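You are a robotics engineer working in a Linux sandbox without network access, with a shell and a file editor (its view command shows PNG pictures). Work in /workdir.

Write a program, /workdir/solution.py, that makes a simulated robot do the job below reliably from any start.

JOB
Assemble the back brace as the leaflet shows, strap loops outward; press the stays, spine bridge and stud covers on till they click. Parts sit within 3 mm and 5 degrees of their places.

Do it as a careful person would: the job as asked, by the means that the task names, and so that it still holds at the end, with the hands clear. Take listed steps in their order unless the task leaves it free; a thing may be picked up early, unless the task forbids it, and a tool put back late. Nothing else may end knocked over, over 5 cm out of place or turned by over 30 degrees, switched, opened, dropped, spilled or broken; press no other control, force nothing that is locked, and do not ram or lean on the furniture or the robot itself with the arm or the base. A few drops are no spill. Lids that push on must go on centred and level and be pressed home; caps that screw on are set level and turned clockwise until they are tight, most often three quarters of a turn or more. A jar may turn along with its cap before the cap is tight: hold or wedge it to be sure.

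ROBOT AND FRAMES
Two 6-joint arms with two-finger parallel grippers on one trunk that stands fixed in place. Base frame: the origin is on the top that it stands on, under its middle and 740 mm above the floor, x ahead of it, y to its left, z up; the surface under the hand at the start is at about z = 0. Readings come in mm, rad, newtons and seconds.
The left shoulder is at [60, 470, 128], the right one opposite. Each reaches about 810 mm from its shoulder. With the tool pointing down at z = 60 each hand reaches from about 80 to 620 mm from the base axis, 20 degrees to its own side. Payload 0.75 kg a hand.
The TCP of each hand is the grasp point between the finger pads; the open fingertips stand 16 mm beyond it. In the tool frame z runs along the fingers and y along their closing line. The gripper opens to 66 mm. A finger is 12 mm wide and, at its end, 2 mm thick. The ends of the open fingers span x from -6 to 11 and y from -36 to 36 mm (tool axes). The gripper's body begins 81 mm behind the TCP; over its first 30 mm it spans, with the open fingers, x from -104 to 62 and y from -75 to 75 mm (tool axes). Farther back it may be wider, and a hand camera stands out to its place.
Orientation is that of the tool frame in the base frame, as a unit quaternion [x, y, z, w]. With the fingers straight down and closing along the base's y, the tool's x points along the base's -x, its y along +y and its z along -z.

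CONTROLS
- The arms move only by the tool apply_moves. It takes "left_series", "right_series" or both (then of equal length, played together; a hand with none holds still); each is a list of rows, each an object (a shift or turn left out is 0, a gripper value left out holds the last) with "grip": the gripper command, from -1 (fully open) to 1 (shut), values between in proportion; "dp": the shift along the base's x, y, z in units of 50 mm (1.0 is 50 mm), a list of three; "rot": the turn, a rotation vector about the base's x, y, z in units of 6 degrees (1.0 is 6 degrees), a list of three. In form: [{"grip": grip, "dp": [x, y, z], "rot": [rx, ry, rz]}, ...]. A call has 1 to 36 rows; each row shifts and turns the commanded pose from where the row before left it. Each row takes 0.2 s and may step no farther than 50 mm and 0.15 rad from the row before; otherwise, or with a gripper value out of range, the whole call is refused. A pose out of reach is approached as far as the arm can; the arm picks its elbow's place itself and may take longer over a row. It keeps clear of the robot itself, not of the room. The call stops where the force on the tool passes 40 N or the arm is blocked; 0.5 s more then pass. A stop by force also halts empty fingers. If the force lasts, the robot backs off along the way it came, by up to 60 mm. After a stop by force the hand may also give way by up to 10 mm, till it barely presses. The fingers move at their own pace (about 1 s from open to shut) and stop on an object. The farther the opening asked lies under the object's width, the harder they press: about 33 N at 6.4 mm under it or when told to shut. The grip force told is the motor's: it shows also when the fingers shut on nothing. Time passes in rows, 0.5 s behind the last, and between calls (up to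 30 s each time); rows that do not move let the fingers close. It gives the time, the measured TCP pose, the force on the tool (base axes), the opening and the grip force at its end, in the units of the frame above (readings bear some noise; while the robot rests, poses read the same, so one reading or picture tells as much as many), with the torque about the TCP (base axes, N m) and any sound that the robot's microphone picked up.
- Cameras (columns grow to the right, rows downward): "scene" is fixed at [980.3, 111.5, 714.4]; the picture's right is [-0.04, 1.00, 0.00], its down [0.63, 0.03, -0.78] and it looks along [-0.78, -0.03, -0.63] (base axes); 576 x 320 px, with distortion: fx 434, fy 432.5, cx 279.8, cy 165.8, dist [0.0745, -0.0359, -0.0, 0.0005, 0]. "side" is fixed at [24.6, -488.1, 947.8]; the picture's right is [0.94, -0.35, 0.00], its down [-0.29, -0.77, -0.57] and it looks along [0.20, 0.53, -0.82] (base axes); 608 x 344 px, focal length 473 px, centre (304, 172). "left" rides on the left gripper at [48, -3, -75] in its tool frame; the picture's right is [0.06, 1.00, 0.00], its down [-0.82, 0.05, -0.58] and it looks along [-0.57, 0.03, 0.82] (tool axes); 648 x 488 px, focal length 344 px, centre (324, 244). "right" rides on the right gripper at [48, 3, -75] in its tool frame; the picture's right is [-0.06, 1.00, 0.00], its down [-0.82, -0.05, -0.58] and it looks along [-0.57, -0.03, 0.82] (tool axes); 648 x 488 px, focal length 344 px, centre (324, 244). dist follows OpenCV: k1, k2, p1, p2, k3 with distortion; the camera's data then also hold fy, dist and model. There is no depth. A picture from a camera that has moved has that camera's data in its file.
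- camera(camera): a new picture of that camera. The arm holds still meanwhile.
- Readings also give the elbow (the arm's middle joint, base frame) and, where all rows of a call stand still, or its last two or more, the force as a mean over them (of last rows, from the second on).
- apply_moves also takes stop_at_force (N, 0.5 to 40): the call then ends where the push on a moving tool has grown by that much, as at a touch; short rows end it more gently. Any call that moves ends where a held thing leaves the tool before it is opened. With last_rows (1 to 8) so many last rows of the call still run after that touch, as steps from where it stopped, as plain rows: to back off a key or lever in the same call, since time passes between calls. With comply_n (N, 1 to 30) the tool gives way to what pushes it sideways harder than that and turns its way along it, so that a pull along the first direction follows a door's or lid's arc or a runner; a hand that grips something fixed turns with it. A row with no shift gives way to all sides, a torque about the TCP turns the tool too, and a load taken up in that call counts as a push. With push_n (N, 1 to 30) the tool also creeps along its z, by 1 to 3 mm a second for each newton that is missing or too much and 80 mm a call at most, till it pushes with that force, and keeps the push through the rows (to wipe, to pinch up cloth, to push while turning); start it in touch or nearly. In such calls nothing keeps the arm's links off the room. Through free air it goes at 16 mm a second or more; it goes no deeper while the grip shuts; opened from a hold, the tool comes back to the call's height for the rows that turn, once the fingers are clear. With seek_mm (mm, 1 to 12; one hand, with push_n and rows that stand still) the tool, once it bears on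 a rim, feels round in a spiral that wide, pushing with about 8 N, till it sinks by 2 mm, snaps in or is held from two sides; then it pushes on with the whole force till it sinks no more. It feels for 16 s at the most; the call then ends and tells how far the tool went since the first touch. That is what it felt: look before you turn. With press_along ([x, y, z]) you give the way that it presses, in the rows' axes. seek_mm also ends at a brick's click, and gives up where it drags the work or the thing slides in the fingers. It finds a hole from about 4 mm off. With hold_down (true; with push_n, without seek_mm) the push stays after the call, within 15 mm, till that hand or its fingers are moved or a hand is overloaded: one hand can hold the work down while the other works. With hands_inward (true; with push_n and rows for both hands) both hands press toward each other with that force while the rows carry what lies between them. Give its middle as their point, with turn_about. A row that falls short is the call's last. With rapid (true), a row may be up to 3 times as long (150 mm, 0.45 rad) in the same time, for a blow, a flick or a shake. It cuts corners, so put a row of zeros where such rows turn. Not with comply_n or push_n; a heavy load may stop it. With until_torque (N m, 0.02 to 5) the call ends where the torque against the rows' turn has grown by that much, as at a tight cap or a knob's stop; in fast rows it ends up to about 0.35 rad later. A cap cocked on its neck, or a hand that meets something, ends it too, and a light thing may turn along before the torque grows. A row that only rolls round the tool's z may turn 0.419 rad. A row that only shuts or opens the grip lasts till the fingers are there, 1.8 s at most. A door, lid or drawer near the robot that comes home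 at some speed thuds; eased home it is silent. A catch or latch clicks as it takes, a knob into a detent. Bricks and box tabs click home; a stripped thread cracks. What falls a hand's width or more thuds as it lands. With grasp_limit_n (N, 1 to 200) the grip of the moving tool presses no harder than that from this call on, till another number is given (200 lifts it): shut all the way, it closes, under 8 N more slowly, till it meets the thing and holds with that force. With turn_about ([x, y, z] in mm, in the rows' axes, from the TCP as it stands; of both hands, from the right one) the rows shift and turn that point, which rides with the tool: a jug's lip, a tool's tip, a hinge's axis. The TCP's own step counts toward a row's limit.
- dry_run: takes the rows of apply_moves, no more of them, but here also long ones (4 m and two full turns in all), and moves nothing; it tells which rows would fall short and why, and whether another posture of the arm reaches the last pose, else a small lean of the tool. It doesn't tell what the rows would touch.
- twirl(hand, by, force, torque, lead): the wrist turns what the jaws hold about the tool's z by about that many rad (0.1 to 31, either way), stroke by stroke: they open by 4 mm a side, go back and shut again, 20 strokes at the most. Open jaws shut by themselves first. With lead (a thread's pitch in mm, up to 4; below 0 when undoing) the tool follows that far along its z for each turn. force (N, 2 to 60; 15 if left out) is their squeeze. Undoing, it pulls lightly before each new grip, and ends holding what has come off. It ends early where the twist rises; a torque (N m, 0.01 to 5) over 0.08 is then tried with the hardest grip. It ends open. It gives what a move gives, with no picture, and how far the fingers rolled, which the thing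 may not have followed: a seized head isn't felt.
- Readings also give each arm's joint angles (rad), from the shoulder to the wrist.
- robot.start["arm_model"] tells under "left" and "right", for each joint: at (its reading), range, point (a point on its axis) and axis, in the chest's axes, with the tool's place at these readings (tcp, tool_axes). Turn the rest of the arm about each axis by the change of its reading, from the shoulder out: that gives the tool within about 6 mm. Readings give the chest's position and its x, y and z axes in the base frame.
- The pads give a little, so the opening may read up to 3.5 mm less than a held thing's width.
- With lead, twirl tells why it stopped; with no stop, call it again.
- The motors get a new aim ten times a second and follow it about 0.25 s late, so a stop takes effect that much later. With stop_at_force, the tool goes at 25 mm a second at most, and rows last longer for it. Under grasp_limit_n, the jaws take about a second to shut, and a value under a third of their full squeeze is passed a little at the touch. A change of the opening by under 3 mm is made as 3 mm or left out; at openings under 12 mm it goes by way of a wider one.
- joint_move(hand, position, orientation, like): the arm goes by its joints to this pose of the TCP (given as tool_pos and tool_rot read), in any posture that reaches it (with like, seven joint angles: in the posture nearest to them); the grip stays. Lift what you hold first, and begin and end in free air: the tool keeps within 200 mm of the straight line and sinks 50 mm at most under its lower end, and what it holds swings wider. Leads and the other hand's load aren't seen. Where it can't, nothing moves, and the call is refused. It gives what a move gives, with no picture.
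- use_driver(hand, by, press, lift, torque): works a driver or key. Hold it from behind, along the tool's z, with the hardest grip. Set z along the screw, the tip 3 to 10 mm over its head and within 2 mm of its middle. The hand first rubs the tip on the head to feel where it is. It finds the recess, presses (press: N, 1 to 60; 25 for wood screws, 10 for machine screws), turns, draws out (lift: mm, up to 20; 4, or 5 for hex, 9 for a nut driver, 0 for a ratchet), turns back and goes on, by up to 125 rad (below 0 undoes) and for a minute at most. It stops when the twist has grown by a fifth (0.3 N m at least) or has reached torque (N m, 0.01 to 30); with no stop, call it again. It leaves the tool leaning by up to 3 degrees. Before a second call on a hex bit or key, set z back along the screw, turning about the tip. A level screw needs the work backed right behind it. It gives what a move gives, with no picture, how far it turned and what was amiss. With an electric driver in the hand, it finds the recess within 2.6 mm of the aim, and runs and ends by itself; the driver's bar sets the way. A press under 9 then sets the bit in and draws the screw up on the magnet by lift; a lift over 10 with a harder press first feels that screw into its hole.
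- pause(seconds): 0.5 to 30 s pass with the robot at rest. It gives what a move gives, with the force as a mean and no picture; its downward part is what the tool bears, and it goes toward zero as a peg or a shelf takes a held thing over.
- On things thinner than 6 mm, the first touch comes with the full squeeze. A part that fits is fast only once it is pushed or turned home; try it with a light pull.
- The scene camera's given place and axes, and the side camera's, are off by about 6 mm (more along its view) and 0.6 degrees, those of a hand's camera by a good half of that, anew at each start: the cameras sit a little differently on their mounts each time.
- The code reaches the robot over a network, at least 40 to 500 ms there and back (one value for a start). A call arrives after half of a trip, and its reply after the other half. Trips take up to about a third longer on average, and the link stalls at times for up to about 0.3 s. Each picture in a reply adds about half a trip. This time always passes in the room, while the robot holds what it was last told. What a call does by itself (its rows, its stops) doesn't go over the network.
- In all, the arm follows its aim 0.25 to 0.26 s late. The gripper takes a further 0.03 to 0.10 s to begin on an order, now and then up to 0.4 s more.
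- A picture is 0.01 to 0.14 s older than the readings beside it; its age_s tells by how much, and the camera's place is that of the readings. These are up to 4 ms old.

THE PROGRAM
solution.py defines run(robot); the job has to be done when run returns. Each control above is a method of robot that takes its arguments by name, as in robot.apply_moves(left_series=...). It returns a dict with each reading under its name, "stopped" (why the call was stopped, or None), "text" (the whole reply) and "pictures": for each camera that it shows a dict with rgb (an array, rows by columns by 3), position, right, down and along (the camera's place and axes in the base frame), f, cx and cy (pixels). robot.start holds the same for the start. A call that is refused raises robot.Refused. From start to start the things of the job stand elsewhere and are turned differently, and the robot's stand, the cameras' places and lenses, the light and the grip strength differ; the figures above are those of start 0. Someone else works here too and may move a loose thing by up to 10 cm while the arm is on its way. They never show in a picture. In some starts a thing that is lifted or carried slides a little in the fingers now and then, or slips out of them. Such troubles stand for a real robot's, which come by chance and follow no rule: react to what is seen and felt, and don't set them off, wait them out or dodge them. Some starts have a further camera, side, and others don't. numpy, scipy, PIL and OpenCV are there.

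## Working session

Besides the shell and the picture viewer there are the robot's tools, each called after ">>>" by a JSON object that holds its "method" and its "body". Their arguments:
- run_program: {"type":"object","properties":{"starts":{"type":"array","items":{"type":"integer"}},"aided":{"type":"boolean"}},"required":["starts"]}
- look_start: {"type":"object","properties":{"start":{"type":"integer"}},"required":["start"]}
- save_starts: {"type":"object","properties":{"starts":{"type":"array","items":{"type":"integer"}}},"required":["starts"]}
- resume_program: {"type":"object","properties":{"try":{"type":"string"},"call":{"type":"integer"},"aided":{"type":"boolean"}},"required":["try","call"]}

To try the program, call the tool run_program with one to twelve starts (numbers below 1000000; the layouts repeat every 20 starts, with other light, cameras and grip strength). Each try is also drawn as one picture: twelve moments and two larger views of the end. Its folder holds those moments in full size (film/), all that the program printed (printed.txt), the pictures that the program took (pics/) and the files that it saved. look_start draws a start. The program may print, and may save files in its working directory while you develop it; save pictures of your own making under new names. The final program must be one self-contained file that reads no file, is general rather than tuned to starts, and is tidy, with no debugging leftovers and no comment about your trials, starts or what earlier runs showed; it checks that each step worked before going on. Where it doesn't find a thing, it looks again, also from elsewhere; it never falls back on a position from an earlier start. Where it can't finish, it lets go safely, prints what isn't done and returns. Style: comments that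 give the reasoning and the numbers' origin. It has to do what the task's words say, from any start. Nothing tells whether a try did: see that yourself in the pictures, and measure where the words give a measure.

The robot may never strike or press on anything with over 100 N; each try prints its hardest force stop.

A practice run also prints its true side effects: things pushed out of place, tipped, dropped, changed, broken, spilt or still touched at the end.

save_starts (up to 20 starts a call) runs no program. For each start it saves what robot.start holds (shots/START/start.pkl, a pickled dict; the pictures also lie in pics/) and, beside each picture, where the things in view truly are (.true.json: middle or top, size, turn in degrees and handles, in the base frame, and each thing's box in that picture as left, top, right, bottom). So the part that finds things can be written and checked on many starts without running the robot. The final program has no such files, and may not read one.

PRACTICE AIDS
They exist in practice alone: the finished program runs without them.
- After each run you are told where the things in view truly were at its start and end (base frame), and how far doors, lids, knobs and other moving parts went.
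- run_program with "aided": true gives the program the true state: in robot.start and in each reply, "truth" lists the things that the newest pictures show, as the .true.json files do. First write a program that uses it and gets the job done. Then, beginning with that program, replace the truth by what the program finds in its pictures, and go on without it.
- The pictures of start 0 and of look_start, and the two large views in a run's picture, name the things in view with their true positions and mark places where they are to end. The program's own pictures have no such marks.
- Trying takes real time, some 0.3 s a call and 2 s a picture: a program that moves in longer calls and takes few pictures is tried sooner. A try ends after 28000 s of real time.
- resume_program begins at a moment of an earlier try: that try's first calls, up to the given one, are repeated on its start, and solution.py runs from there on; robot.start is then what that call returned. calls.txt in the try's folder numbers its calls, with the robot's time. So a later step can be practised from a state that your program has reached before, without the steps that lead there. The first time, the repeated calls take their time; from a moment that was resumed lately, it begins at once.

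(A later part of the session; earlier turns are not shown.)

```bash
cd /workdir; cat src/c_parts.py src/g_room.py
```

```text
# ----------------------------------------------------------------------------------------------
# The kit.  Sizes were measured in close pictures of the hand cameras.  The world frame has its
# origin on the table under the panel's post, with x along the spine toward the panel's longer end.
# ----------------------------------------------------------------------------------------------

BOARD_TOP, RAIL_TOP, PANEL_TOP = 9.0, 17.0, 13.0
BEVEL = 0.45  # by so much the edges that are seen lie inside the faces that touch
BOARD = rectangle(-195, 125, -392, 392)
STUD_X, STUD_Y, STUD_HEIGHT = 60.0, 90.0, 26.0
POST_HEIGHT, POCKET_HEIGHT = 17.0, 5.5
PIN_X, PIN_TOP = 31.0, 14.2
STAY_HEIGHT, CARRIER_HEIGHT, COVER_HEIGHT = 8.0, 5.0, 14.0
VENTS = np.array([[16.0 * i, y] for y in (-32, 32) for i in range(-3, 4)])
# A tumbled part is taken at a lean one way and set down at a lean the other way.  The camera stays
# 15 mm off the table at 50 degrees, the housing on the other side at 35; the part falls the last 5.
TURNING = ((0, 50 * DEG), (np.pi, -35 * DEG))  # yaw and pitch
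QUARTER = 85 * DEG
POCKETS = {168: 16.0, 128: 48.0}  # a stay's length, and how far off the spine it belongs


def mirrored(half, radii):
    """A rounded outline from the corners on its -y side."""
    return rounded(half + [(x, -y) for x, y in half[::-1]], radii + radii[::-1])


PANEL_OUTLINE = mirrored([(-98, -39.5), (-82, -112), (78, -112), (112.4, -33.7)], [30, 16, 16, 30])


def panel_shape():
    shape = Shape()
    shape.rim(PANEL_OUTLINE, PANEL_TOP - BEVEL, GREY, crease=BRIGHT)
    for x, y in VENTS:
        shape.rim(circle(2.83, x, y, 12), PANEL_TOP - BEVEL, WHITE, hole=True)
    for x, y in itertools.product((-STUD_X, STUD_X), (-STUD_Y, STUD_Y)):
        shape.prism(circle(4, x, y, 12), PANEL_TOP, PANEL_TOP + STUD_HEIGHT, None)
    shape.prism(rectangle(-4, 4, -4, 4), PANEL_TOP, PANEL_TOP + POST_HEIGHT, None)
    return shape.finish()


def jig_shape():
    """What else a finger could land on: the board, its rails and stops, the panel and its pockets."""
    shape = Shape()
    shape.prism(BOARD, 0, BOARD_TOP, None)
    shape.prism(PANEL_OUTLINE, 0, PANEL_TOP, None)
    for side in (-1, 1):
        for x in (25 - 45, 25 + 45) if side > 0 else (25 - 58, 25 + 58):
            shape.prism(rectangle(x - 4, x + 4, side * 146, side * 380), 0, RAIL_TOP, None)
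        shape.prism(rectangle(-175, -135, side * 34, side * 42), 0, RAIL_TOP, None)
        shape.prism(rectangle(7 + side * 105, 7 + side * 114, -25, 25), 0, PANEL_TOP + 1, None)
        for x in (-50, 45):
            shape.prism(rectangle(x - 13, x + 13, side * 112, side * 121), 0, PANEL_TOP + 1, None)
        for (length, y), end in itertools.product(POCKETS.items(), (-1, 1)):
            for start, left, right in ((-14, -10, -8), (-14, 8, 10), (1, -10, 10)):
                wall = rectangle(end * (length / 2 + start), end * (length / 2 + 3), side * y + left, side * y + right)
                shape.prism(wall, 0, PANEL_TOP + POCKET_HEIGHT, None)
    return shape


def stay_shape(length, width=14.0, height=STAY_HEIGHT):
    """A white bar with its edges rounded by 1.8 mm; its lit top ends halfway round them."""
    def outline(inset):
        return rectangle(inset - length / 2, length / 2 - inset, inset - width / 2, width / 2 - inset)

    shape = Shape()
    rings = [(height - 1.8 * (1 - np.sin(a)), outline(1.8 * (1 - np.cos(a)))) for a in np.linspace(0, np.pi / 2, 4)]
    shape.loft([(0, outline(0))] + rings, WHITE, upright=False, foot=False)
    shape.rim(outline(0.4), height - 0.6, UNSEEN, crease=BRIGHT)
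    return shape.finish(swell=0.3)


def bridge_shape():
    shape = Shape()
    shape.prism(mirrored([(-57.9, -11.9), (-4.2, -17.9), (4.2, -17.9), (57.9, -11.9)], [6, 0, 0, 6]),
                BEVEL, 9 - BEVEL, PURPLE)
    shape.rim(rectangle(-4.4, 4.4, -4.4, 4.4), 9 - BEVEL, BRIGHT, hole=True)
    return shape.finish(swell=0.1)


def carrier_shape():
    """The strap loop is on the +y side."""
    shape, top = Shape(), CARRIER_HEIGHT - 0.3
    shape.prism(rectangle(-72.9, 72.9, -17.85, 17.85), BEVEL, top, DARK, crease=BRIGHT)
    shape.prism(rectangle(-26, 26, 28.05, 33.9), 1.05, 4.3, DARK)
    for end in (-1, 1):
        shape.rim(circle(4.5, end * STUD_X, 0, 16), top, EITHER, crease=BRIGHT, hole=True)
        shape.prism(rectangle(*sorted((end * 26, end * 31.9)), 17.85, 33.9), 1.05, 4.3, DARK)
    for x in (-PIN_X, 0, PIN_X):
        shape.prism(circle(2.9, x, 0, 12), top, PIN_TOP - 1, None)
        shape.rim(circle(2.3, x, 0, 12), PIN_TOP - 0.1, BRIGHT)
    return shape.finish(swell=0.1)


def pulley_shape():
    """Two thin flanges with the groove between them."""
    shape = Shape()
    for z in (0, 7.1):
        shape.prism(circle(11, corners=32), z, z + 0.8, ORANGE, upright=False)
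    shape.prism(circle(8.5), 0.1, 7.8, None)
    shape.rim(circle(3.76, corners=16), 7.9, BRIGHT, hole=True)
    return shape.finish(swell=0.1)


def cover_shape():
    """A roof over the pulleys between two blocks."""
    shape, top = Shape(), COVER_HEIGHT - BEVEL
    shape.prism(rectangle(-47, 47, -17.8, 17.8), 10.25, top, PURPLE)
    for end in (-1, 1):
        shape.prism(rectangle(*sorted((end * 47, end * 72.8)), -17.8, 17.8), BEVEL, top, PURPLE)
        shape.rim(circle(4.5, end * STUD_X, 0, 16), top, BRIGHT, hole=True)
    return shape.finish(swell=0.1)


def cap_shape(upside_down=False):
    shape, rings = Shape(), [(0.2, 8.9), (9.1, 8.9), (11.25, 7)]
    if upside_down:
        rings = [(11.5 - z, radius) for z, radius in rings[::-1]]
        shape.rim(circle(4.5, corners=16), rings[-1][0], BRIGHT, hole=True)
    shape.loft([(z, circle(radius, corners=32)) for z, radius in rings], DARK, crease=EITHER)
    return shape.finish(swell=0.1)


class Kind:
    """A part in one of the ways in which it can lie.

    size: length, width and height of the plain body.  tint: its colour.  turns: how often it looks
    the same in a full turn (0 if round).  grips: where the fingers may take it, as x and the width
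    there.  depths: how far above its underside the fingertips may be, the best first.  entry: how
    far above its place it first meets pocket, post, stud or pin."""

    def __init__(self, name, shape, size, tint, turns, grips, depths, entry=0.0, clicks=False):
        self.name, self.shape, self.size, self.tint, self.turns = name, shape, size, tint, turns
        self.grips, self.depths, self.entry, self.clicks = grips, depths, entry, clicks
        self.axis = None if turns else Z  # about which it is round
        self.flips = (0, np.pi) if turns == 1 else (0,)  # the yaws that differ for the same long axis
        self.upright, self.stances = self, [self]  # the stances are those that differ in shape
        self.turned, self.release = None, None  # see tumbled
        self.flipped = None  # the same part upside down, if it is a long one
        self.odds = 1.0  # weighs its fit against those of the other stances

    def tumbled(self, shape, size, turns, grips, depths, release):
        """The same part lying otherwise.  Set down in the pose `release`, it comes to lie at the
        origin as this kind does."""
        kind = Kind(self.name, shape, size, self.tint, turns, grips, depths)
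        kind.upright, kind.stances, kind.turned, kind.release = self.upright, self.stances, self, release
        if shape is not self.shape:
            self.stances.append(kind)
        return kind

    def add_quarter_turn(self, shape, size, turns, depths):
        """A round part that a quarter turn about y makes lie as this kind does."""
        kind = self.tumbled(shape, size, turns, self.grips, depths, shape.tipped(Y * QUARTER))
        kind.axis = X if turns else Z
        return kind

    def add_on_edge(self, shape):
        """A long part that stands on a narrow side.  Leaning by over 30 degrees, it falls flat."""
        length, width, height = self.size
        release = pose(Y * width / 3) @ shape.tipped(X * 42 * DEG)
        grips = [(x, height) for x, _ in self.grips]
        self.tumbled(shape, (length, height, width), 2, grips, (width - 5.5,), release)

    def add_upside_down(self, shape, grips, depth):
        """A long part that is taken by the last of the grips, stood on its far end and laid over."""
        length, width, _ = self.size
        release = pose(-X * length / 2) @ shape.tipped(Y * QUARTER)
        size = length, width, shape.hull[:, 2].max()
        self.flipped = self.tumbled(shape, size, self.turns, grips, (depth,), release)

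    def spun_like(self, T, like):
        """T, and for a round part spun about its axis till it is nearest to the other pose."""
        if self.axis is None:
            return T
        spin, middle = rotvec(T[:3, :3].T @ like[:3, :3]) @ self.axis, pose(Z * self.size[2] / 2)
        return T @ middle @ pose(axes=rot(self.axis * spin)) @ inv(middle)

    def alike(self, T):
        """The poses in which it looks as it does at T."""
        T, count = self.spun_like(T, level(0, 0, 0, yaw_of(T))), self.turns or 24
        return [T @ level(0, 0, 0, 2 * np.pi * i / count) for i in range(count)]

    def misfit(self, T, place):
        """How far the worst corner of the underside lies beside and above where it belongs."""
        off = inv(place) @ T
        askew = wrap(yaw_of(off), 2 * np.pi / self.turns) if self.turns else 0
        off = off @ level(0, 0, 0, askew - yaw_of(off))
        corners = np.c_[rectangle(-0.5, 0.5, -0.5, 0.5) * self.size[:2], np.zeros(4)]
        shifts = apply(off, corners) - corners
        return np.hypot(*shifts[:, :2].T).max(), shifts[:, 2].max()


def grips_along(offsets, width):
    return [(x, width) for offset in offsets for x in sorted({offset, -offset}, reverse=True)]


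PANEL, JIG = panel_shape(), jig_shape()
LONG_STAY = Kind("long stay", stay_shape(168), (168, 14, STAY_HEIGHT), WHITE, turns=2,
                 grips=grips_along((0, 22, 36, 48, 60, 72), 14), depths=(2.5, 4.8), entry=POCKET_HEIGHT, clicks=True)
SHORT_STAY = Kind("short stay", stay_shape(128), (128, 14, STAY_HEIGHT), WHITE, turns=2,
                  grips=grips_along((0, 15, 30, 42, 54), 14), depths=(2.5, 4.8), entry=POCKET_HEIGHT, clicks=True)
BRIDGE = Kind("spine bridge", bridge_shape(), (115, 31, 9), PURPLE, turns=2,
              grips=[(0, 36), (30, 31), (-30, 31)], depths=(2.5, 5.5), entry=POST_HEIGHT - STAY_HEIGHT, clicks=True)
CARRIER = Kind("pulley carrier", carrier_shape(), (146, 36, CARRIER_HEIGHT), DARK, turns=1,
               grips=grips_along((42, 50, 63), 36), depths=(-1.0, 1.5), entry=STUD_HEIGHT)
PULLEY = Kind("pulley", pulley_shape(), (22, 22, 8), ORANGE, turns=0,
              grips=[(0, 22)], depths=(2.0, 4.0), entry=PIN_TOP - CARRIER_HEIGHT)
COVER = Kind("pulley cover", cover_shape(), (146, 36, COVER_HEIGHT), PURPLE, turns=2,
             grips=grips_along((0, 25, 53, 65), 36), depths=(5.0, 8.5), entry=STUD_HEIGHT - CARRIER_HEIGHT)
CAP = Kind("stud cover", cap_shape(), (18, 18, 11.5), DARK, turns=0,
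           grips=[(0, 18)], depths=(3.0, 6.0), entry=STUD_HEIGHT - CARRIER_HEIGHT - COVER_HEIGHT, clicks=True)

# Parts do not always lie as they go on, least of all after a fall.
CAP_ON_SIDE = CAP.add_quarter_turn(cap_shape(upside_down=True).turned(Y * 90 * DEG), (11.5, 18, 18), 1, (3.5, 7.5))
CAP_ON_SIDE.add_quarter_turn(cap_shape(upside_down=True), CAP.size, 0, (2.0, 6.0))
PULLEY.add_quarter_turn(PULLEY.shape.turned(Y * 90 * DEG), (8, 22, 22), 2, (6.0, 9.5))
for stay in (LONG_STAY, SHORT_STAY):
    stay.add_on_edge(stay_shape(stay.size[0], STAY_HEIGHT, 14))
    stay.add_upside_down(stay.shape, stay.grips + [(16 - stay.size[0] / 2, 14)], 1.5)
CARRIER.add_upside_down(CARRIER.shape.turned(Y * np.pi), CARRIER.grips + [(-57, 36)], 6.0)
CARRIER.flipped.odds = 0.7  # without the pins' faint edges, it would suit an upright one on the rails as well
COVER.add_upside_down(COVER.shape.turned(Y * np.pi), [(57, 36), (-57, 36)], 3.0)

# The leaflet's steps in their order, each with its part's place; a carrier's loop points away from the spine.
SIDES = (1, -1)
ON_CARRIER = PANEL_TOP + CARRIER_HEIGHT
STEPS = ([(LONG_STAY, level(0, side * POCKETS[168], PANEL_TOP)) for side in SIDES]
         + [(SHORT_STAY, level(0, side * POCKETS[128], PANEL_TOP)) for side in SIDES]
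         + [(BRIDGE, level(0, 0, PANEL_TOP + STAY_HEIGHT, np.pi / 2))]
         + [(CARRIER, level(0, side * STUD_Y, PANEL_TOP, (1 - side) * np.pi / 2)) for side in SIDES]
         + [(PULLEY, level(x, side * STUD_Y, ON_CARRIER)) for side in SIDES for x in (PIN_X, 0, -PIN_X)]
         + [(COVER, level(0, side * STUD_Y, ON_CARRIER)) for side in SIDES]
         + [(CAP, level(x, side * STUD_Y, ON_CARRIER + COVER_HEIGHT)) for side in SIDES for x in (STUD_X, -STUD_X)])


class Part:
    """One of the things on the table, where it is thought to be."""

    def __init__(self, kind, T):
        self.kind, self.pose = kind, T
        self.plain = kind.tint == WHITE  # a stay is so till the metal strip on its top has been seen

    @property
    def body(self):
        return self.kind.shape, self.pose

    @property
    def top(self):
        return self.pose[2, 3] + self.kind.size[2]

# ----------------------------------------------------------------------------------------------
# Room for the hand: a map of heights, one cell to the mm.
# ----------------------------------------------------------------------------------------------

MAP_CORNER, MAP_CELLS = np.array([-520, -680]), np.array([800, 1360])
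BASKET_HEIGHT = 101.0  # triangulated, as is the leaflet's lean of 30 degrees
LEAFLET_LEAN = 30 * DEG
MAST = ((47, 50), (34, 150), (22, 900))  # radius and height of its foot, clamp and pole
ARM_FOOT = ((108, 15), (72, 170))


def cells(points):
    at = np.clip(np.rint(points[..., :2]).astype(int) - MAP_CORNER, 0, MAP_CELLS - 1)
    return at[..., 0], at[..., 1]


def columns(shape, T):
    """For each solid of a body, the whole mm that it covers: x, y, lowest and highest z."""
    for planes, corners in zip(shape.solids, shape.corners):
        corners = apply(T, corners)
        spans = (np.arange(np.floor(low), high + 1) for low, high in zip(corners.min(0)[:2], corners.max(0)))
        flat = np.stack(np.meshgrid(*spans), -1).reshape(-1, 2)
        normals = planes[:, :3] @ T[:3, :3].T
        rise = np.where(np.abs(normals[:, 2]) < 1e-6, 1e-6, normals[:, 2])
        z = (normals @ T[:3, 3] - planes[:, 3] - flat @ normals[:, :2].T + 1e-3) / rise
        low, high = z[:, rise < 0].max(1), z[:, rise > 0].min(1)
        yield np.c_[flat, low, high][high > low]


def stamped(heights, bodies):
    """The map with those bodies, (shape, pose) each, added."""
    heights = heights.copy()
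    for body in bodies:
        for block in columns(*body):
            heights[cells(block)] = np.maximum(heights[cells(block)], block[:, 3])
    return heights


def underside(kind, pitch=2):
    """Points on what can be seen of a part from below, in its own frame."""
    blocks = np.vstack(list(columns(kind.shape, np.eye(4))))
    points = blocks[(blocks[:, :2] % pitch == 0).all(1), :3]
    return points - Z * points[:, 2].min()


def resting(kind, x, y, yaw, heights):
    """The pose in which the part lies as low as the things under it allow."""
    points = apply(level(0, 0, 0, yaw), underside(kind))
    lift = heights[cells(points + [x, y, 0])] - points[:, 2]
    # The pull toward level settles a part whose middle lies just over an edge.
    plane = np.c_[np.ones(len(points)), points[:, :2], -points[:, :2]]  # height, and slopes up and down
    z, *slopes = linprog([1, 0.3, 0.3, 0.3, 0.3], -plane, -lift).x
    up = unit([slopes[2] - slopes[0], slopes[3] - slopes[1], 1])
    return pose((x, y, z), rot(unit(np.cross(Z, up)) * np.arccos(up[2])) @ rot(Z * yaw))


def drum(x, y, radius, height):
    shape = Shape()
    shape.prism(circle(radius, x, y), 0, height, None)
    return shape


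def tall_things(base, shoulders, basket):
    """Heights of the robot's mast and feet, the basket and the leaflet.  The strip behind the board
    is kept clear as if the leaflet stood all along it."""
    shapes = [drum(*apply(base, centre)[:2], *size) for centre, sizes in
              [((0, 0, 0), MAST)] + [(shoulder, ARM_FOOT) for shoulder in shoulders] for size in sizes]
    behind = np.arange(MAP_CELLS[0]) + MAP_CORNER[0] - BOARD[:, 0].max() - 2
    leaflet = np.repeat(np.maximum(behind / np.tan(LEAFLET_LEAN), 0)[:, None], MAP_CELLS[1], 1)
    return stamped(leaflet.astype(np.float32), [(shape, np.eye(4)) for shape in shapes + [basket]])


def hand_points():
    """Points on one finger (y counts from its pad) and on the rest of the hand, in the tool frame.
    Measured in the other hand's pictures; they agree with the spans in the robot's data."""
    finger = []
    for z in np.r_[16:-10:-2, -10:-74:-6]:
        front, back, outside = (np.interp(-z, [-16, 40, 52, 73], values) for values in
                                ([-1.2, -25, -31, -26], [8.6, 22, 29, 26], [1.8, 27, 28, 28]))
        finger += [(x, y, z) for x in np.linspace(front, back, int((back - front) / 4) + 2)
                   for y in np.linspace(0, outside, int(outside / 6) + 2)]
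    body = []
    boxes = (((-33, 28), (-77, 77), (-100, -73)),  # the fingers' rail
             ((25, 62), (-15, 15), (-95, -70)),  # camera
             ((-106, -30), (-38, 38), (-133, -90)),  # the housing in front
             ((-38, 25), (-45, 45), (-220, -100)))  # wrist
    for box in boxes:
        grid = np.stack(np.meshgrid(*(np.linspace(a, b, (b - a) // 9 + 2) for a, b in box)), -1).reshape(-1, 3)
        body.append(grid[np.isin(grid[:, 0], box[0]) | np.isin(grid[:, 1], box[1]) | (grid[:, 2] == box[2][1])])
    return np.array(finger), np.vstack(body)


FINGER_POINTS, BODY_POINTS = hand_points()


def hand_at(opening):
    return np.vstack([finger_points(FINGER_POINTS, opening, side) for side in (-1, 1)] + [BODY_POINTS])


class Room:
    """Tells how well points of a hand or its load keep clear of what is on a map."""

    MARGINS = (1.5, 3.0, 5.0)  # mm to the side; the first is three times the arm's usual miss

    def __init__(self, heights):
        self.heights = heights
        x, y = np.mgrid[-5:6, -5:6]
        self.widened = [cv2.dilate(heights, (np.hypot(x, y) <= margin).astype(np.uint8)) for margin in self.MARGINS]

    def margin(self, points, above=0.6):
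        """The widest of the margins that the points keep, or 0.  The map has no overhangs, so the
        way straight up from there is as free."""
        at = cells(points)
        gaps = [(points[:, 2] - heights[at]).min() for heights in self.widened]
        return max((margin for margin, least in zip(self.MARGINS, gaps) if least > above), default=0)
```

```bash
cd /workdir; cat src/h_find.py
```

```text
# ----------------------------------------------------------------------------------------------
# Finding things that may lie anywhere.
# ----------------------------------------------------------------------------------------------

def dark_spots(view):
    """Where small round spots lie at the panel's height that hold less blue than their surroundings."""
    blue = np.log(view.smooth[..., 2] + 8)
    spots = []
    for size in (1.6, 2.6, 4.2):  # px; a vent is 5 to 16 px wide from 400 to 120 mm
        inner = cv2.GaussianBlur(blue, (0, 0), size * 0.6)
        ring = np.rint(circle(2.6 * size, corners=10)).astype(int)
        depth = np.min([np.roll(inner, (y, x), (0, 1)) for x, y in ring], 0) - inner
        rows, columns = np.nonzero((depth > 0.08) & (depth == cv2.dilate(depth, np.ones((7, 7)))) & view.free)
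        spots += [(depth[r, c], c, r) for r, c in zip(rows, columns)]
    found = []
    for _, column, row in sorted(spots, reverse=True):
        point = view.on_plane([column, row], PANEL_TOP)
        if np.linalg.norm(point - view.camera[:3, 3]) < 520 and all(np.hypot(*(point[:2] - p)) > 6 for p in found):
            found.append(point[:2])
    return np.array(found[:120]).reshape(-1, 2)


def similarity(model, seen):
    """Factor and origin that take points, given as complex numbers, onto others."""
    centred = model - model.mean()
    factor = np.vdot(centred, seen) / np.vdot(centred, centred)
    return factor, seen.mean() - factor * model.mean()


def panel_guesses(view):
    """Camera poses in the world frame under which the panel's two rows of vents meet such spots."""
    spots = dark_spots(view) @ [1, 1j]
    vents = VENTS @ [1, 1j]
    ranked = {}
    for a, b in itertools.permutations(spots, 2):
        if abs(abs(b - a) / 32 - 1) > 0.14:  # a tilt of some degrees changes the scale so much
            continue
        for first in vents[:5]:
            scale, centre = (b - a) / 32, a - first * (b - a) / 32
            for limit in (6, 4, 3):
                distance = np.abs(spots - (centre + scale * vents)[:, None])
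                met = distance.min(1) < limit
                if met.sum() < 6:
                    break
                scale, centre = similarity(vents[met], spots[distance.argmin(1)[met]])
            else:
                if min(met[:7].sum(), met[7:].sum()) >= 2:
                    key = (round(centre.real / 8), round(centre.imag / 8), round(np.angle(scale) / 0.3))
                    ranked[key] = met.sum(), VENTS[met], spots[distance.argmin(1)[met]]
    guesses = []
    for _, model, seen in sorted(ranked.values(), key=lambda entry: -entry[0])[:5]:
        pixels = view.project(np.c_[seen.real, seen.imag, np.full(len(seen), PANEL_TOP)])
        lens = np.array([[view.f, 0, view.centre[0]], [0, view.f, view.centre[1]], [0, 0, 1]])
        for sign in (1, -1):  # the vents look the same from either end
            points = np.c_[sign * model, np.full(len(model), PANEL_TOP)]
            scale, centre = similarity(sign * model @ [1, 1j], seen)
            rough = inv(view.camera) @ level(centre.real, centre.imag, 0, np.angle(scale))
            turn, shift = cv2.solvePnPRefineLM(points, pixels, lens, None, rotvec(rough[:3, :3]), rough[:3, 3].copy())
            guesses.append(inv(pose(shift.ravel(), rot(turn))))
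    return guesses


def find_panel(view):
    """The panel's fit in a view of an arm that is not yet calibrated, and the camera's pose."""
    best = None
    for camera in panel_guesses(view):
        if np.linalg.norm(camera[2, :3] - view.camera[2, :3]) > 12 * DEG:
            continue
        fit, camera = view.arm.sight(view, guess=(camera, spread(1, 1, 4, 1.5, 1.5, 1)))
        if fit.seen > 120 and fit.support > 0.65 and (best is None or fit.support > best[0].support):
            best = fit, camera
    return best


ALIKE = np.array([9, 9, 2, 0.04, 0.04, 9])  # poses that differ by less lead a fit to the same end
CELL = 2.0  # mm; the thinnest part is seven cells wide


def seen_from_above(views, z):
    """The views laid onto the plane at that height, each cell from the view that is most nearly
    above it: the cells' places, their colours' logarithms, and that view's number (or -1)."""
    points = np.stack(np.meshgrid(*(np.arange(0, n, CELL) for n in MAP_CELLS), z, indexing="ij"), -1)[:, :, 0]
    points[..., :2] += MAP_CORNER
    steepest, source = np.full(points.shape[:2], 0.45), np.full(points.shape[:2], -1)
    colours = np.full(points.shape, 150, np.float32)
    for number, view in enumerate(views):
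        pixels, sight = view.project(points), unit(points - view.camera[:3, 3])
        better = view.shows(pixels) & (sight @ view.camera[:3, 2] > 0.3) & (-sight[..., 2] > steepest)
        colours[better], steepest[better], source[better] = view.colours(pixels)[better], -sight[better, 2], number
    return points, np.log(colours + 8), source


def tinted(logs, tint):
    """Measures in which each colour stands out from board, table and panel.  They are differences
    of logarithms, so that the light's strength and cast only add a constant."""
    red, green, blue = np.moveaxis(logs, -1, 0)
    return {PURPLE: (red + blue) / 2 - green, ORANGE: red - blue, WHITE: 2 * logs.min(-1) - logs.max(-1),
            DARK: -logs.max(-1) - np.maximum(red - green, 0)}[tint]


def coloured(views, part, clear):
    """Whether the part's top has its colour, since mere edges may be those of what lies under its
    place.  Stays, pulleys and caps stand out from a picture's median by over 0.4, the broad parts,
    which glare, by over 0.3, and a stay in the arm's shadow by less still.  The board's label has
    0.2 at most, and roughly a stay's outline, but never gives a clear fit."""
    ring = apply(part.pose, np.c_[circle(0.36) * part.kind.size[:2], np.full(24, part.kind.size[2])])
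    values = []
    for view in views:
        pixels = view.project(ring)
        usual = np.median(tinted(np.log(view.smooth[::8, ::8] + 8), part.kind.tint)[view.free[::8, ::8]])
        values += list(tinted(np.log(view.colours(pixels) + 8), part.kind.tint)[view.shows(pixels)] - usual)
    return bool(values) and np.median(values) > (0.2 if clear or part.kind.size[1] > 30 else 0.3)


def find_basket(views):
    """A box round the green basket's rim, or an empty shape.  Its far end is seldom in the views, so
    it is taken to reach 50 mm farther than it is seen."""
    basket = Shape()
    points, logs, _ = seen_from_above(views, BASKET_HEIGHT)
    green = (tinted(logs, PURPLE) < -0.45).astype(np.uint8)  # the basket has about -0.9, the table -0.15
    green = cv2.morphologyEx(green, cv2.MORPH_OPEN, np.ones((2, 2), np.uint8))
    count, labels, stats, _ = cv2.connectedComponentsWithStats(cv2.dilate(green, np.ones((9, 9), np.uint8)))
    if count > 1 and stats[1:, cv2.CC_STAT_AREA].max() >= 1000:
        inside = points[(labels == 1 + stats[1:, cv2.CC_STAT_AREA].argmax()) & (green > 0), :2]
        (x0, y0), (x1, y1) = inside.min(0) - CELL / 2, inside.max(0) + CELL / 2
        basket.prism(rectangle(x0, x1 + 50, y0, y1), 0, BASKET_HEIGHT, None)
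    return basket


def past(view, basket):
    """The view without what the basket hides at 25 mm, the top of a cover on the board."""
    pixels = np.stack(np.meshgrid(*map(np.arange, view.size)), -1).reshape(-1, 2)
    behind = hidden(view.on_plane(pixels, 25), view.camera[:3, 3], basket, np.eye(4))
    view = copy.copy(view)
    view.free = view.free & ~behind.reshape(view.free.shape)
    return view


def likeness(values, kind):
    """For each cell, how well the part's outline parts its colour from that around it (the
    difference of the means over the scatter), at the best yaw; and that yaw."""
    length, width, _ = kind.size
    values = cv2.medianBlur(values - np.median(values), 5)  # wipes out pins, holes, rails and thin shadows
    reach = int(np.hypot(length, width) / 2 / CELL) + 6
    x, y = np.mgrid[-reach:reach + 1, -reach:reach + 1] * CELL
    best, yaws = np.zeros_like(values), np.zeros_like(values)
    for yaw in np.arange(0, np.pi, 5 * DEG) if kind.turns else [0]:
        along, across = x * np.cos(yaw) + y * np.sin(yaw), y * np.cos(yaw) - x * np.sin(yaw)
        out = np.maximum(np.abs(along) - length / 2, np.abs(across) - width / 2)  # mm outside its outline
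        if not kind.turns:
            out = np.hypot(x, y) - width / 2
        moments = []
        for zone in (out < -2, (out > 4) & (out < 9)):
            mean, square = (cv2.filter2D(v, -1, zone.astype(np.float32) / zone.sum()) for v in (values, values ** 2))
            moments += [mean, np.maximum(square - mean ** 2, 0)]
        score = (moments[0] - moments[2]) / np.sqrt(moments[1] + moments[3] + 0.01)
        yaws[score > best] = yaw
        best = np.maximum(best, score)
    return best, yaws


def doubt(T, sigmas, pivot=None):
    """Covariance of the pose T from standard deviations along and about its own axes."""
    lever = shifting(T[:3, 3] if pivot is None else pivot, T[:3, 3]) @ np.kron(np.eye(2), T[:3, :3])
    return lever @ spread(*sigmas) @ lever.T


def fit_lying(views, kind, x, y, yaw, ground, others, shift=3.0, turn=3.0, before=None):
    """Fits a part that lies at about that place.  What it rests on gives its height and tilt better
    than a picture can; next to an edge there are several ways for it to lie, and each is tried, as
    is the pose that it had before.  A tilted pose is freer to fit by chance and has to fit better."""
    def among(T, poses):
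        return any(np.abs(gap(T, other) / ALIKE).max() < 1 for other in poses)

    before, guesses, fits = [] if before is None else [before], [], []
    rests = [pose((-dx, -dy, 0)) @ resting(kind, x + dx, y + dy, yaw, ground)
             for dx, dy in ((0, 0), (4, 0), (-4, 0), (0, 4), (0, -4))]
    for T in rests + before:
        if not among(T, guesses):
            guesses.append(T)
            free = 1 if tilt_of(T) < 0.01 else 3 if tilt_of(T) < 0.2 else 20
            sigmas = shift, shift, 0.5 * free ** 0.5, 0.4 * free, 0.4 * free, turn
            fit = Fit(views, kind.shape, T, doubt(T, sigmas), others)
            fits.append((fit.support - 0.03 * np.log(free) + 0.1 * among(T, before), fit))
    return max(fits, key=lambda entry: entry[0])[1]


def fit_stance(views, kind, x, y, yaw, ground, others, **options):
    """Fits a part as it is thought to lie, and if that leaves doubt, in all its stances.  Of so many
    fits one may do well by chance, so it has to do clearly better.  Returns its kind and the fit."""
    flips = (0,) if "before" in options else kind.flips
    best = max((fit_lying(views, kind, x, y, yaw + flip, ground, others, **options) for flip in flips),
               key=lambda fit: fit.balance)
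    fits = [((best.balance + 0.1 * best.count) * best.quality * kind.odds, kind, best)]
    for stance in kind.stances:
        if kind.upright.turns:
            angles = [yaw + flip for flip in stance.flips if stance.shape is not kind.shape]
        elif best.support > 0.9:
            angles = []
        else:  # a round part that has tipped over may point anywhere
            angles = np.arange(0, 360 / stance.turns, 30) * DEG if stance.turns else [0]
        for angle in angles:
            fit = fit_lying(views, stance, x, y, angle, ground, others, turn=3.0 if kind.upright.turns else 10.0)
            if fit.good and fit.support > 0.65:
                fits.append((fit.merit * stance.odds, stance, fit))
    return max(fits, key=lambda entry: entry[0])[1:]


def nearest(views, point):
    """Four views give a part from enough sides, and the farther ones add little.  One that does not
    show its middle counts as a step of the sweep farther off."""
    def distance(view):
        return np.linalg.norm(view.camera[:3, 3] - point) + 110 * (not view.shows(view.project(point)))

    return sorted(views, key=distance)[:4]


def around(parts, point):
    """The bodies that could hide something at that point."""
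    return [(PANEL, np.eye(4))] + [part.body for part in parts if np.linalg.norm(part.pose[:3, 3] - point) < 150]


def covered(points, part):
    """Which points lie over or under the part, give or take 4 mm."""
    return (np.abs(apply(inv(part.pose), points)[..., :2]) < np.array(part.kind.size[:2]) / 2 + 4).all(-1)


def mistaken(part, known, clear):
    """Whether what was taken for a part is only one of the known ones, seen again.  That it lies on
    top of one of its colour is believed only of a clear fit."""
    return any(other.kind.tint == part.kind.tint and covered(part.pose[:3, 3], other)
               and part.pose[2, 3] < other.top + (-3 if clear else 1)
               and (not part.kind.upright.turns or abs(part.pose[:3, 0] @ other.pose[:3, 1]) < 0.25) for other in known)


def seek_strip(view, part, T):
    """Notes it if a stay at pose T shows its metal strip, which is 7 mm wide.  Under the hand, which
    it mirrors, the strip differs from its borders by over 20 grey levels; shading makes about 10."""
    if part.plain and not part.kind.turned:
        half = part.kind.size[0] / 2 - 10
        x, y = np.meshgrid(np.arange(-half, half), [-4.4, -2.4, 4.4, 2.4])
        pixels = view.project(apply(T, np.stack([x, y, np.full_like(x, STAY_HEIGHT)], -1)))
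        colours = view.colours(pixels) * view.shows(pixels).all(0)[:, None]
        left, right = (cv2.blur(colours[i + 1] - colours[i], (1, 9)) for i in (0, 2))
        part.plain = (left * right).max() < 15 ** 2


def fit_propped(views, kind, T, eye, others):
    """Fits a part that was seen from the eye to lie as at T, but may be propped up on anything: that
    shifts its ends along the lines of sight."""
    ray = unit(T[:3, 3] - eye)
    side = unit(np.cross(ray, T[:3, 0]))
    sightline = pose(T[:3, 3], np.c_[np.cross(side, ray), side, ray])
    fit = Fit(views, kind.shape, T, doubt(sightline, (3, 3, 10, 12, 10, 3)), others)
    return Fit(views, kind.shape, fit.pose, doubt(fit.pose, (2, 2, 2, 5, 3, 2)), others)


class Search:
    """Finds a loose part for each of the wanted kinds, besides the known parts.  Suspects are the
    spots at which a part was thought to be but could not be taken."""

    HEIGHT = 15.0  # about the middle of the heights at which parts lie

    def __init__(self, views, wanted, known, suspects):
        self.views, self.wanted, self.known, self.suspects = views, list(wanted), known, suspects
        self.found, self.doubtful = [], []

    def admits(self, kind, fit):
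        part = Part(kind, fit.pose)
        return (kind.upright in self.wanted and not mistaken(part, self.known + self.found, fit.quality > 0.7)
                and coloured(nearest(self.views, part.pose[:3, 3]), part, fit.quality > 0.9 and fit.balance > 150))

    def take(self, kind, fit):
        self.found.append(Part(kind, fit.pose))
        self.wanted.remove(kind.upright)

    def offer(self, kind, fit, likely=True):
        """Takes a clear fit at once.  The others have to wait till nothing better has turned up."""
        if fit.good and self.admits(kind, fit):
            letdowns = sum(np.linalg.norm(spot - fit.pose[:3, 3]) < 12 for spot in self.suspects)
            # A stay of the wrong length that is flush with one end reaches a quality of 0.75.
            if (likely or fit.balance > 200) and fit.quality > (0.8 if kind.tint == WHITE else 0.6) and not letdowns:
                self.take(kind, fit)
            else:
                self.doubtful.append((fit.merit / 2 ** letdowns, kind, fit))

    def examine(self, kind, point, yaw, view, ground):
        """The kind and fit that best suit what the view shows at that point."""
        views, others = nearest(self.views, point), around(self.known + self.found, point)
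        middle = resting(kind, *point[:2], yaw, ground)[2, 3] + kind.size[2] / 2
        x, y, _ = view.on_plane(view.project(point), middle)
        options = [fit_stance(views, kind, x, y, yaw, ground, others)]
        if options[0][1].quality < 0.75:
            for flip in kind.flips:
                T = level(x, y, middle - kind.size[2] / 2, yaw + flip)
                fit = fit_propped(views, kind, T, view.camera[:3, 3], others)
                if fit.quality > max(options[0][1].quality + 0.1, 0.5):
                    options.append((kind, fit))
        kind, fit = max(options, key=lambda option: option[1].balance)
        fits = [fit]
        # Where a long part lies along another of its colour, only the edges tell where it ends.
        if kind.upright.turns and fit.support > 0.6 and fit.quality < 0.75:
            for T in (fit.pose @ pose(X * shift) for shift in (-36, -18, 18, 36)):
                fits.append(Fit(views, kind.shape, T, doubt(T, (6, 2, 2, 5, 3, 2)), others))
        return kind, max(fits, key=lambda fit: fit.merit)

    def comb(self, ground, barred):
        """Goes through the places whose colours look like a part that is still wanted, the likeliest
        first.  Parts that lie level in the open score over 1.6, propped ones down to half of that."""
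        points, logs, source = seen_from_above(self.views, self.HEIGHT)
        scores, yaws = {}, {}
        for kind in set(self.wanted):
            scores[kind], yaws[kind] = likeness(tinted(logs, kind.tint), kind)
            scores[kind][(source < 0) | barred[cells(points)] | (np.abs(points[..., 1]) > 560)] = 0
        struck = []
        for _ in range(70):
            for part in self.known + self.found:  # another may lie on it, but that is looked into last
                if part not in struck:
                    struck.append(part)
                    on_top = covered(points, part) & (ground[cells(points)] < part.top + 1)
                    for kind, score in scores.items():
                        score[on_top & (kind.tint == part.kind.tint)] *= 0.45
            first = max(self.wanted, key=lambda kind: scores[kind].max(), default=None)
            if first is None or scores[first].max() < 0.5:
                break
            distance = np.linalg.norm(points - points.reshape(-1, 3)[scores[first].argmax()], axis=-1)
            options = []
            # A short part also suits one end of a longer one of its colour, so they are fitted side by side.
            for kind in {kind for kind in self.wanted if kind.tint == first.tint and kind.size[0] >= first.size[0]}:
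                near = scores[kind] * (distance <= min((kind.size[0] - first.size[0]) / 2, 25))
                cell = np.unravel_index(near.argmax(), near.shape)
                if near[cell] > 0.5:
                    options.append(self.examine(kind, points[cell], yaws[kind][cell], self.views[source[cell]], ground))
                    self_debug(options[-1][0], points[cell], near[cell], options[-1][1], self)  #DEBUG
            best = max(options, key=lambda option: (option[1].good, option[1].merit))
            self.offer(*best, likely=scores[first].max() > 1.6)
            scores[first][distance < 6 + first.size[0] / 6] = 0
        for _, kind, fit in sorted(self.doubtful, key=lambda entry: -entry[0]):
            if self.admits(kind, fit):
                self.take(kind, fit)


def self_debug(*a): pass  #DEBUG
```

```bash
cd /workdir; cat src/i_plan.py
```

```text
# ----------------------------------------------------------------------------------------------
# Planning: which hand takes a part, where, and at what lean.
# ----------------------------------------------------------------------------------------------

PITCHES = np.array([0, 10, -10, 18, -18, 26, 34]) * DEG  # a lean lengthens the reach
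TABLE_BACK = -340.0  # nothing is laid down behind this line, a hand's width from the table's edge
RELEASE = 7.0  # mm by which the jaws open beyond a part


class Grip:
    """A way for the fingers to be at a kind of part; tool is the tool's pose in the part's frame."""

    def __init__(self, spot, opening, yaw, pitch, cost):
        axes = leaning(yaw, pitch)
        # A leaning fingertip reaches lowest with one corner of its 10 mm wide end.
        self.toe = TIP - 5 * np.sign(axes[2, 0].round(2)) * X
        self.tool = pose(spot + Z * (axes @ (TIP - self.toe))[2] - axes @ TIP, axes)
        self.opening, self.width = opening, opening - RELEASE
        self.drop = max(2 - spot[2], 0)  # it is let go this much early, to keep the tips 2 mm off the ground
        self.cost = cost + (pitch / (20 * DEG)) ** 2 + (spot[0] / 50) ** 2
        self.label = (round(spot[0]), float(spot[2]), round(yaw / DEG), round(pitch / DEG))  #DEBUG


def grips_for(kind):
    """Ways to hold it between the fingers.  For a tumbled part those at the turning leans come last."""
    holds = [(x, width, 0) for x, width in kind.grips] + [(0, kind.size[0], np.pi / 2)] * (kind.axis is X)
    grips = [Grip(np.array([x, 0, depth]), width + RELEASE, yaw + flip, pitch, 2 * kind.depths.index(depth))
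             for (x, width, yaw), depth, flip, pitch in itertools.product(holds, kind.depths, kind.flips, PITCHES)]
    if kind.turned:
        x, width = kind.grips[-1]
        grips += [Grip(np.array([x, 0, kind.depths[0]]), width + RELEASE, *lean, 0) for lean in TURNING]
    return grips


def touches_for(kind):
    """Ways to have the fingertips 1 mm over its top: apart where it is wide enough, which steadies
    it and leaves room for post or pin, and with their lowest corners on its middle."""
    touches = []
    for quarter, pitch in itertools.product(range({0: 1, 1: 4, 2: 2}[kind.turns]), PITCHES):
        opening = 22 if kind.size[1 - quarter % 2] > 30 else 0
        touch = Grip(Z * (kind.size[2] + 1), opening, quarter * np.pi / 2, pitch, 0)
        touch.tool[:2, 3] -= apply(touch.tool, touch.toe)[:2]
        touches.append(touch)
    return touches


def ways(arm, poses, grips, room, entry=None):
    """For each grip with which the arm can take a part at one of the poses, or with an entry given
    put it there: a cost, the best of the poses, and the room that the fingers have."""
    found = {}
    for grip in grips:
        hand, options = hand_at(grip.opening), []
        for T in poses:
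            tool = T @ grip.tool if entry is None else raised(T @ grip.tool, grip.drop)
            stretch = max(arm.stretch(tool), arm.stretch(raised(tool, (entry or 0) + RUN_IN)))
            margin = room.margin(apply(tool, hand)) if stretch < WRIST_REACH else 0
            if margin:
                # A stretched arm steers badly, and the wrist is in mid-range with the camera on its inner side.
                out = unit((tool[:3, 3] - arm.shoulder())[:2])
                cost = (max(stretch - 530, 0) / 25) ** 2 + 9 / margin + 0.3 * (tool[:2, 0] @ out)
                options.append((cost, T, margin))
        for option in sorted(options, key=lambda option: option[0]):
            tool = option[1] @ grip.tool
            if arm.reaches(tool) and arm.reaches(arm.hover(tool) if entry is None else raised(tool, entry + RUN_IN)):
                found[grip] = option
                break
    return found


class Transfer:
    """One hand's way of taking a part from one pose to another."""

    def __init__(self, arm, grip, start, end):
        self.arm, self.grip = arm, grip
        self.cost = grip.cost + start[0] + end[0]
        self.start, self.margin, self.end = start[1], start[2], end[1]


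def cheapest(starts, ends):
    """The best transfer that joins such ways, which are given for each arm; or None."""
    transfers = [Transfer(arm, grip, starts[arm][grip], ends[arm][grip])
                 for arm in starts for grip in starts[arm] if grip in ends[arm]]
    return min(transfers, key=lambda transfer: transfer.cost, default=None)


def free_spots(kind, room, near):
    """Level, empty places for a part, those first that lie nearest to all the given points."""
    length, width, _ = kind.size
    spare = 24 if kind is CARRIER or kind.turned else 8  # a loop needs more, and so does a part that is to tip over
    border = np.array([length, width]) / 2 + spare
    patch = np.stack(np.meshgrid(*(np.linspace(-b, b, int(b) + 1) for b in border), 0), -1).reshape(-1, 3)
    grid = itertools.product(np.arange(-330, 0, 12), np.arange(-300, 301, 12))
    for x, y in sorted(grid, key=lambda spot: np.linalg.norm(np.array(near)[:, :2] - spot, axis=1).max()):
        for yaw in np.array([90, 0, 45, 135] if kind.turns else [0]) * DEG:
            points = apply(level(x, y, 0, yaw), patch)
            heights = room.heights[cells(points)]
            if np.ptp(heights) < 0.1 and heights[0] < BOARD_TOP + 0.1 and points[:, 0].min() > TABLE_BACK:
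                yield level(x, y, heights[0], yaw)


def swing(kind, T, share):
    """How far the hand has gone that lays over a part standing on end at T, by that share of the way."""
    grip, foot = apply(T, [[kind.grips[-1][0], 0, kind.size[2] / 2], [kind.size[0] / 2, 0, kind.size[2] / 2]])
    # The fingertips reach 7 mm past the point about which the part turns between them.
    return (rot(T[:3, 1] * share * (np.pi - QUARTER)) - np.eye(3)) @ (grip - foot) + Z * 8 * share


def rightings(arm, kind, grips, room):
    """The ways to set a tumbled part down the right way up, on the open board in front of the arm."""
    if kind.upright.turns:
        spots, yaws = itertools.islice(free_spots(kind, room, [(-150, arm.side * 190)]), 0, 150, 5), (0, 180)
    else:
        spots, yaws = itertools.islice(free_spots(kind, room, [(-110, arm.side * 190)]), 0, 60, 12), range(0, 360, 15)
    poses = [spot @ level(0, 0, 0, yaw * DEG) @ kind.release for spot in spots for yaw in yaws]
    found = {}
    for grip in grips if tilt_of(kind.release) < 60 * DEG else grips[-len(TURNING):]:
        usable = poses
        if kind is kind.upright.flipped:  # the hand also needs room where it has laid the part over
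            usable = [T for T in poses if ways(arm, [pose(swing(kind, T, 1)) @ T], [grip], room, 0)]
        found.update(ways(arm, usable, [grip], room, 0))
    return found


def plan(arms, part, place, room, grips):
    """The next transfer of the part, and whether it ends at the place, or for a tumbled part in a
    righting.  Where no one grip serves at both ends, the part is first laid down where the
    other hand, or another grip, can take it."""
    kind = part.kind
    starts = {arm: ways(arm, kind.alike(part.pose), grips, room) for arm in arms}
    if kind.turned:
        ends = {arm: rightings(arm, kind, grips, room) for arm in arms}
    else:
        ends = {arm: ways(arm, kind.alike(place), grips, room, kind.entry) for arm in arms}
    if not any(ends.values()):
        raise Trouble(f"there is no room for the hand where the {kind.name} has to go")
    direct = cheapest(starts, ends)
    options = [(direct.cost, direct, True)] if direct else []
    # Two easy transfers cost about 10 together, so they are worked out only against a clearly worse one.
    if any(starts.values()) and (not direct or direct.cost > 14):
        near = [(-110, 0)] if kind.turned else [arm.shoulder() for arm in arms]
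        for spot in itertools.islice(free_spots(kind, room, near), 0, 120, 3):
            first = cheapest(starts, {arm: ways(arm, kind.alike(spot), starts[arm], room, 0) for arm in arms})
            second = cheapest({arm: ways(arm, kind.alike(spot), ends[arm], room) for arm in arms}, ends)
            if first and second:
                options.append((first.cost + second.cost + 2, first, False))
                if len(options) > 6:
                    break
    return min(options, key=lambda option: option[0])[1:] if options else (None, False)


def plan_touch(arms, part, room, touches, shift=(0, 0, 0)):
    """The arm, touch and tool pose with which to bear on the part's top, there and after the shift."""
    options = []
    for arm in arms:
        for touch, (cost, alike, _) in ways(arm, part.kind.alike(part.pose), touches, room).items():
            end = pose(shift) @ alike @ touch.tool
            if arm.reaches(end) and room.margin(apply(end, hand_at(touch.opening))):
                options.append((cost + touch.cost, arm, touch, alike))
    return min(options, key=lambda option: option[0])[1:] if options else None


def plan_drag(arms, part, room):
    """For a part that lies too close to something to be gripped: the shortest shift over free ground
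    that gives the fingers room, and the touch that drags it there."""
    kind = part.kind
    below = apply(part.pose, underside(kind))
    grips = [grip for grip in grips_for(kind) if grip.cost < 2]
    angles = yaw_of(part.pose) + np.arange(0, 360, 30) * DEG
    for wanted, distance, angle in itertools.product(room.MARGINS[:0:-1], (30, 45, 60, 90, 120), angles):
        shift = rot(Z * angle) @ X * distance
        way = below + unit(shift) * np.arange(8, distance + 12, 4)[:, None, None]
        if (room.heights[cells(way)] < way[..., 2] + 3.5).all():  # a fitted height is good to 2 mm
            found = [ways(arm, kind.alike(pose(shift) @ part.pose), grips, room) for arm in arms]
            if any(option[2] >= wanted for options in found for option in options.values()):
                if touch := plan_touch(arms, part, room, touches_for(kind), shift):
                    return touch, shift
    return None
```

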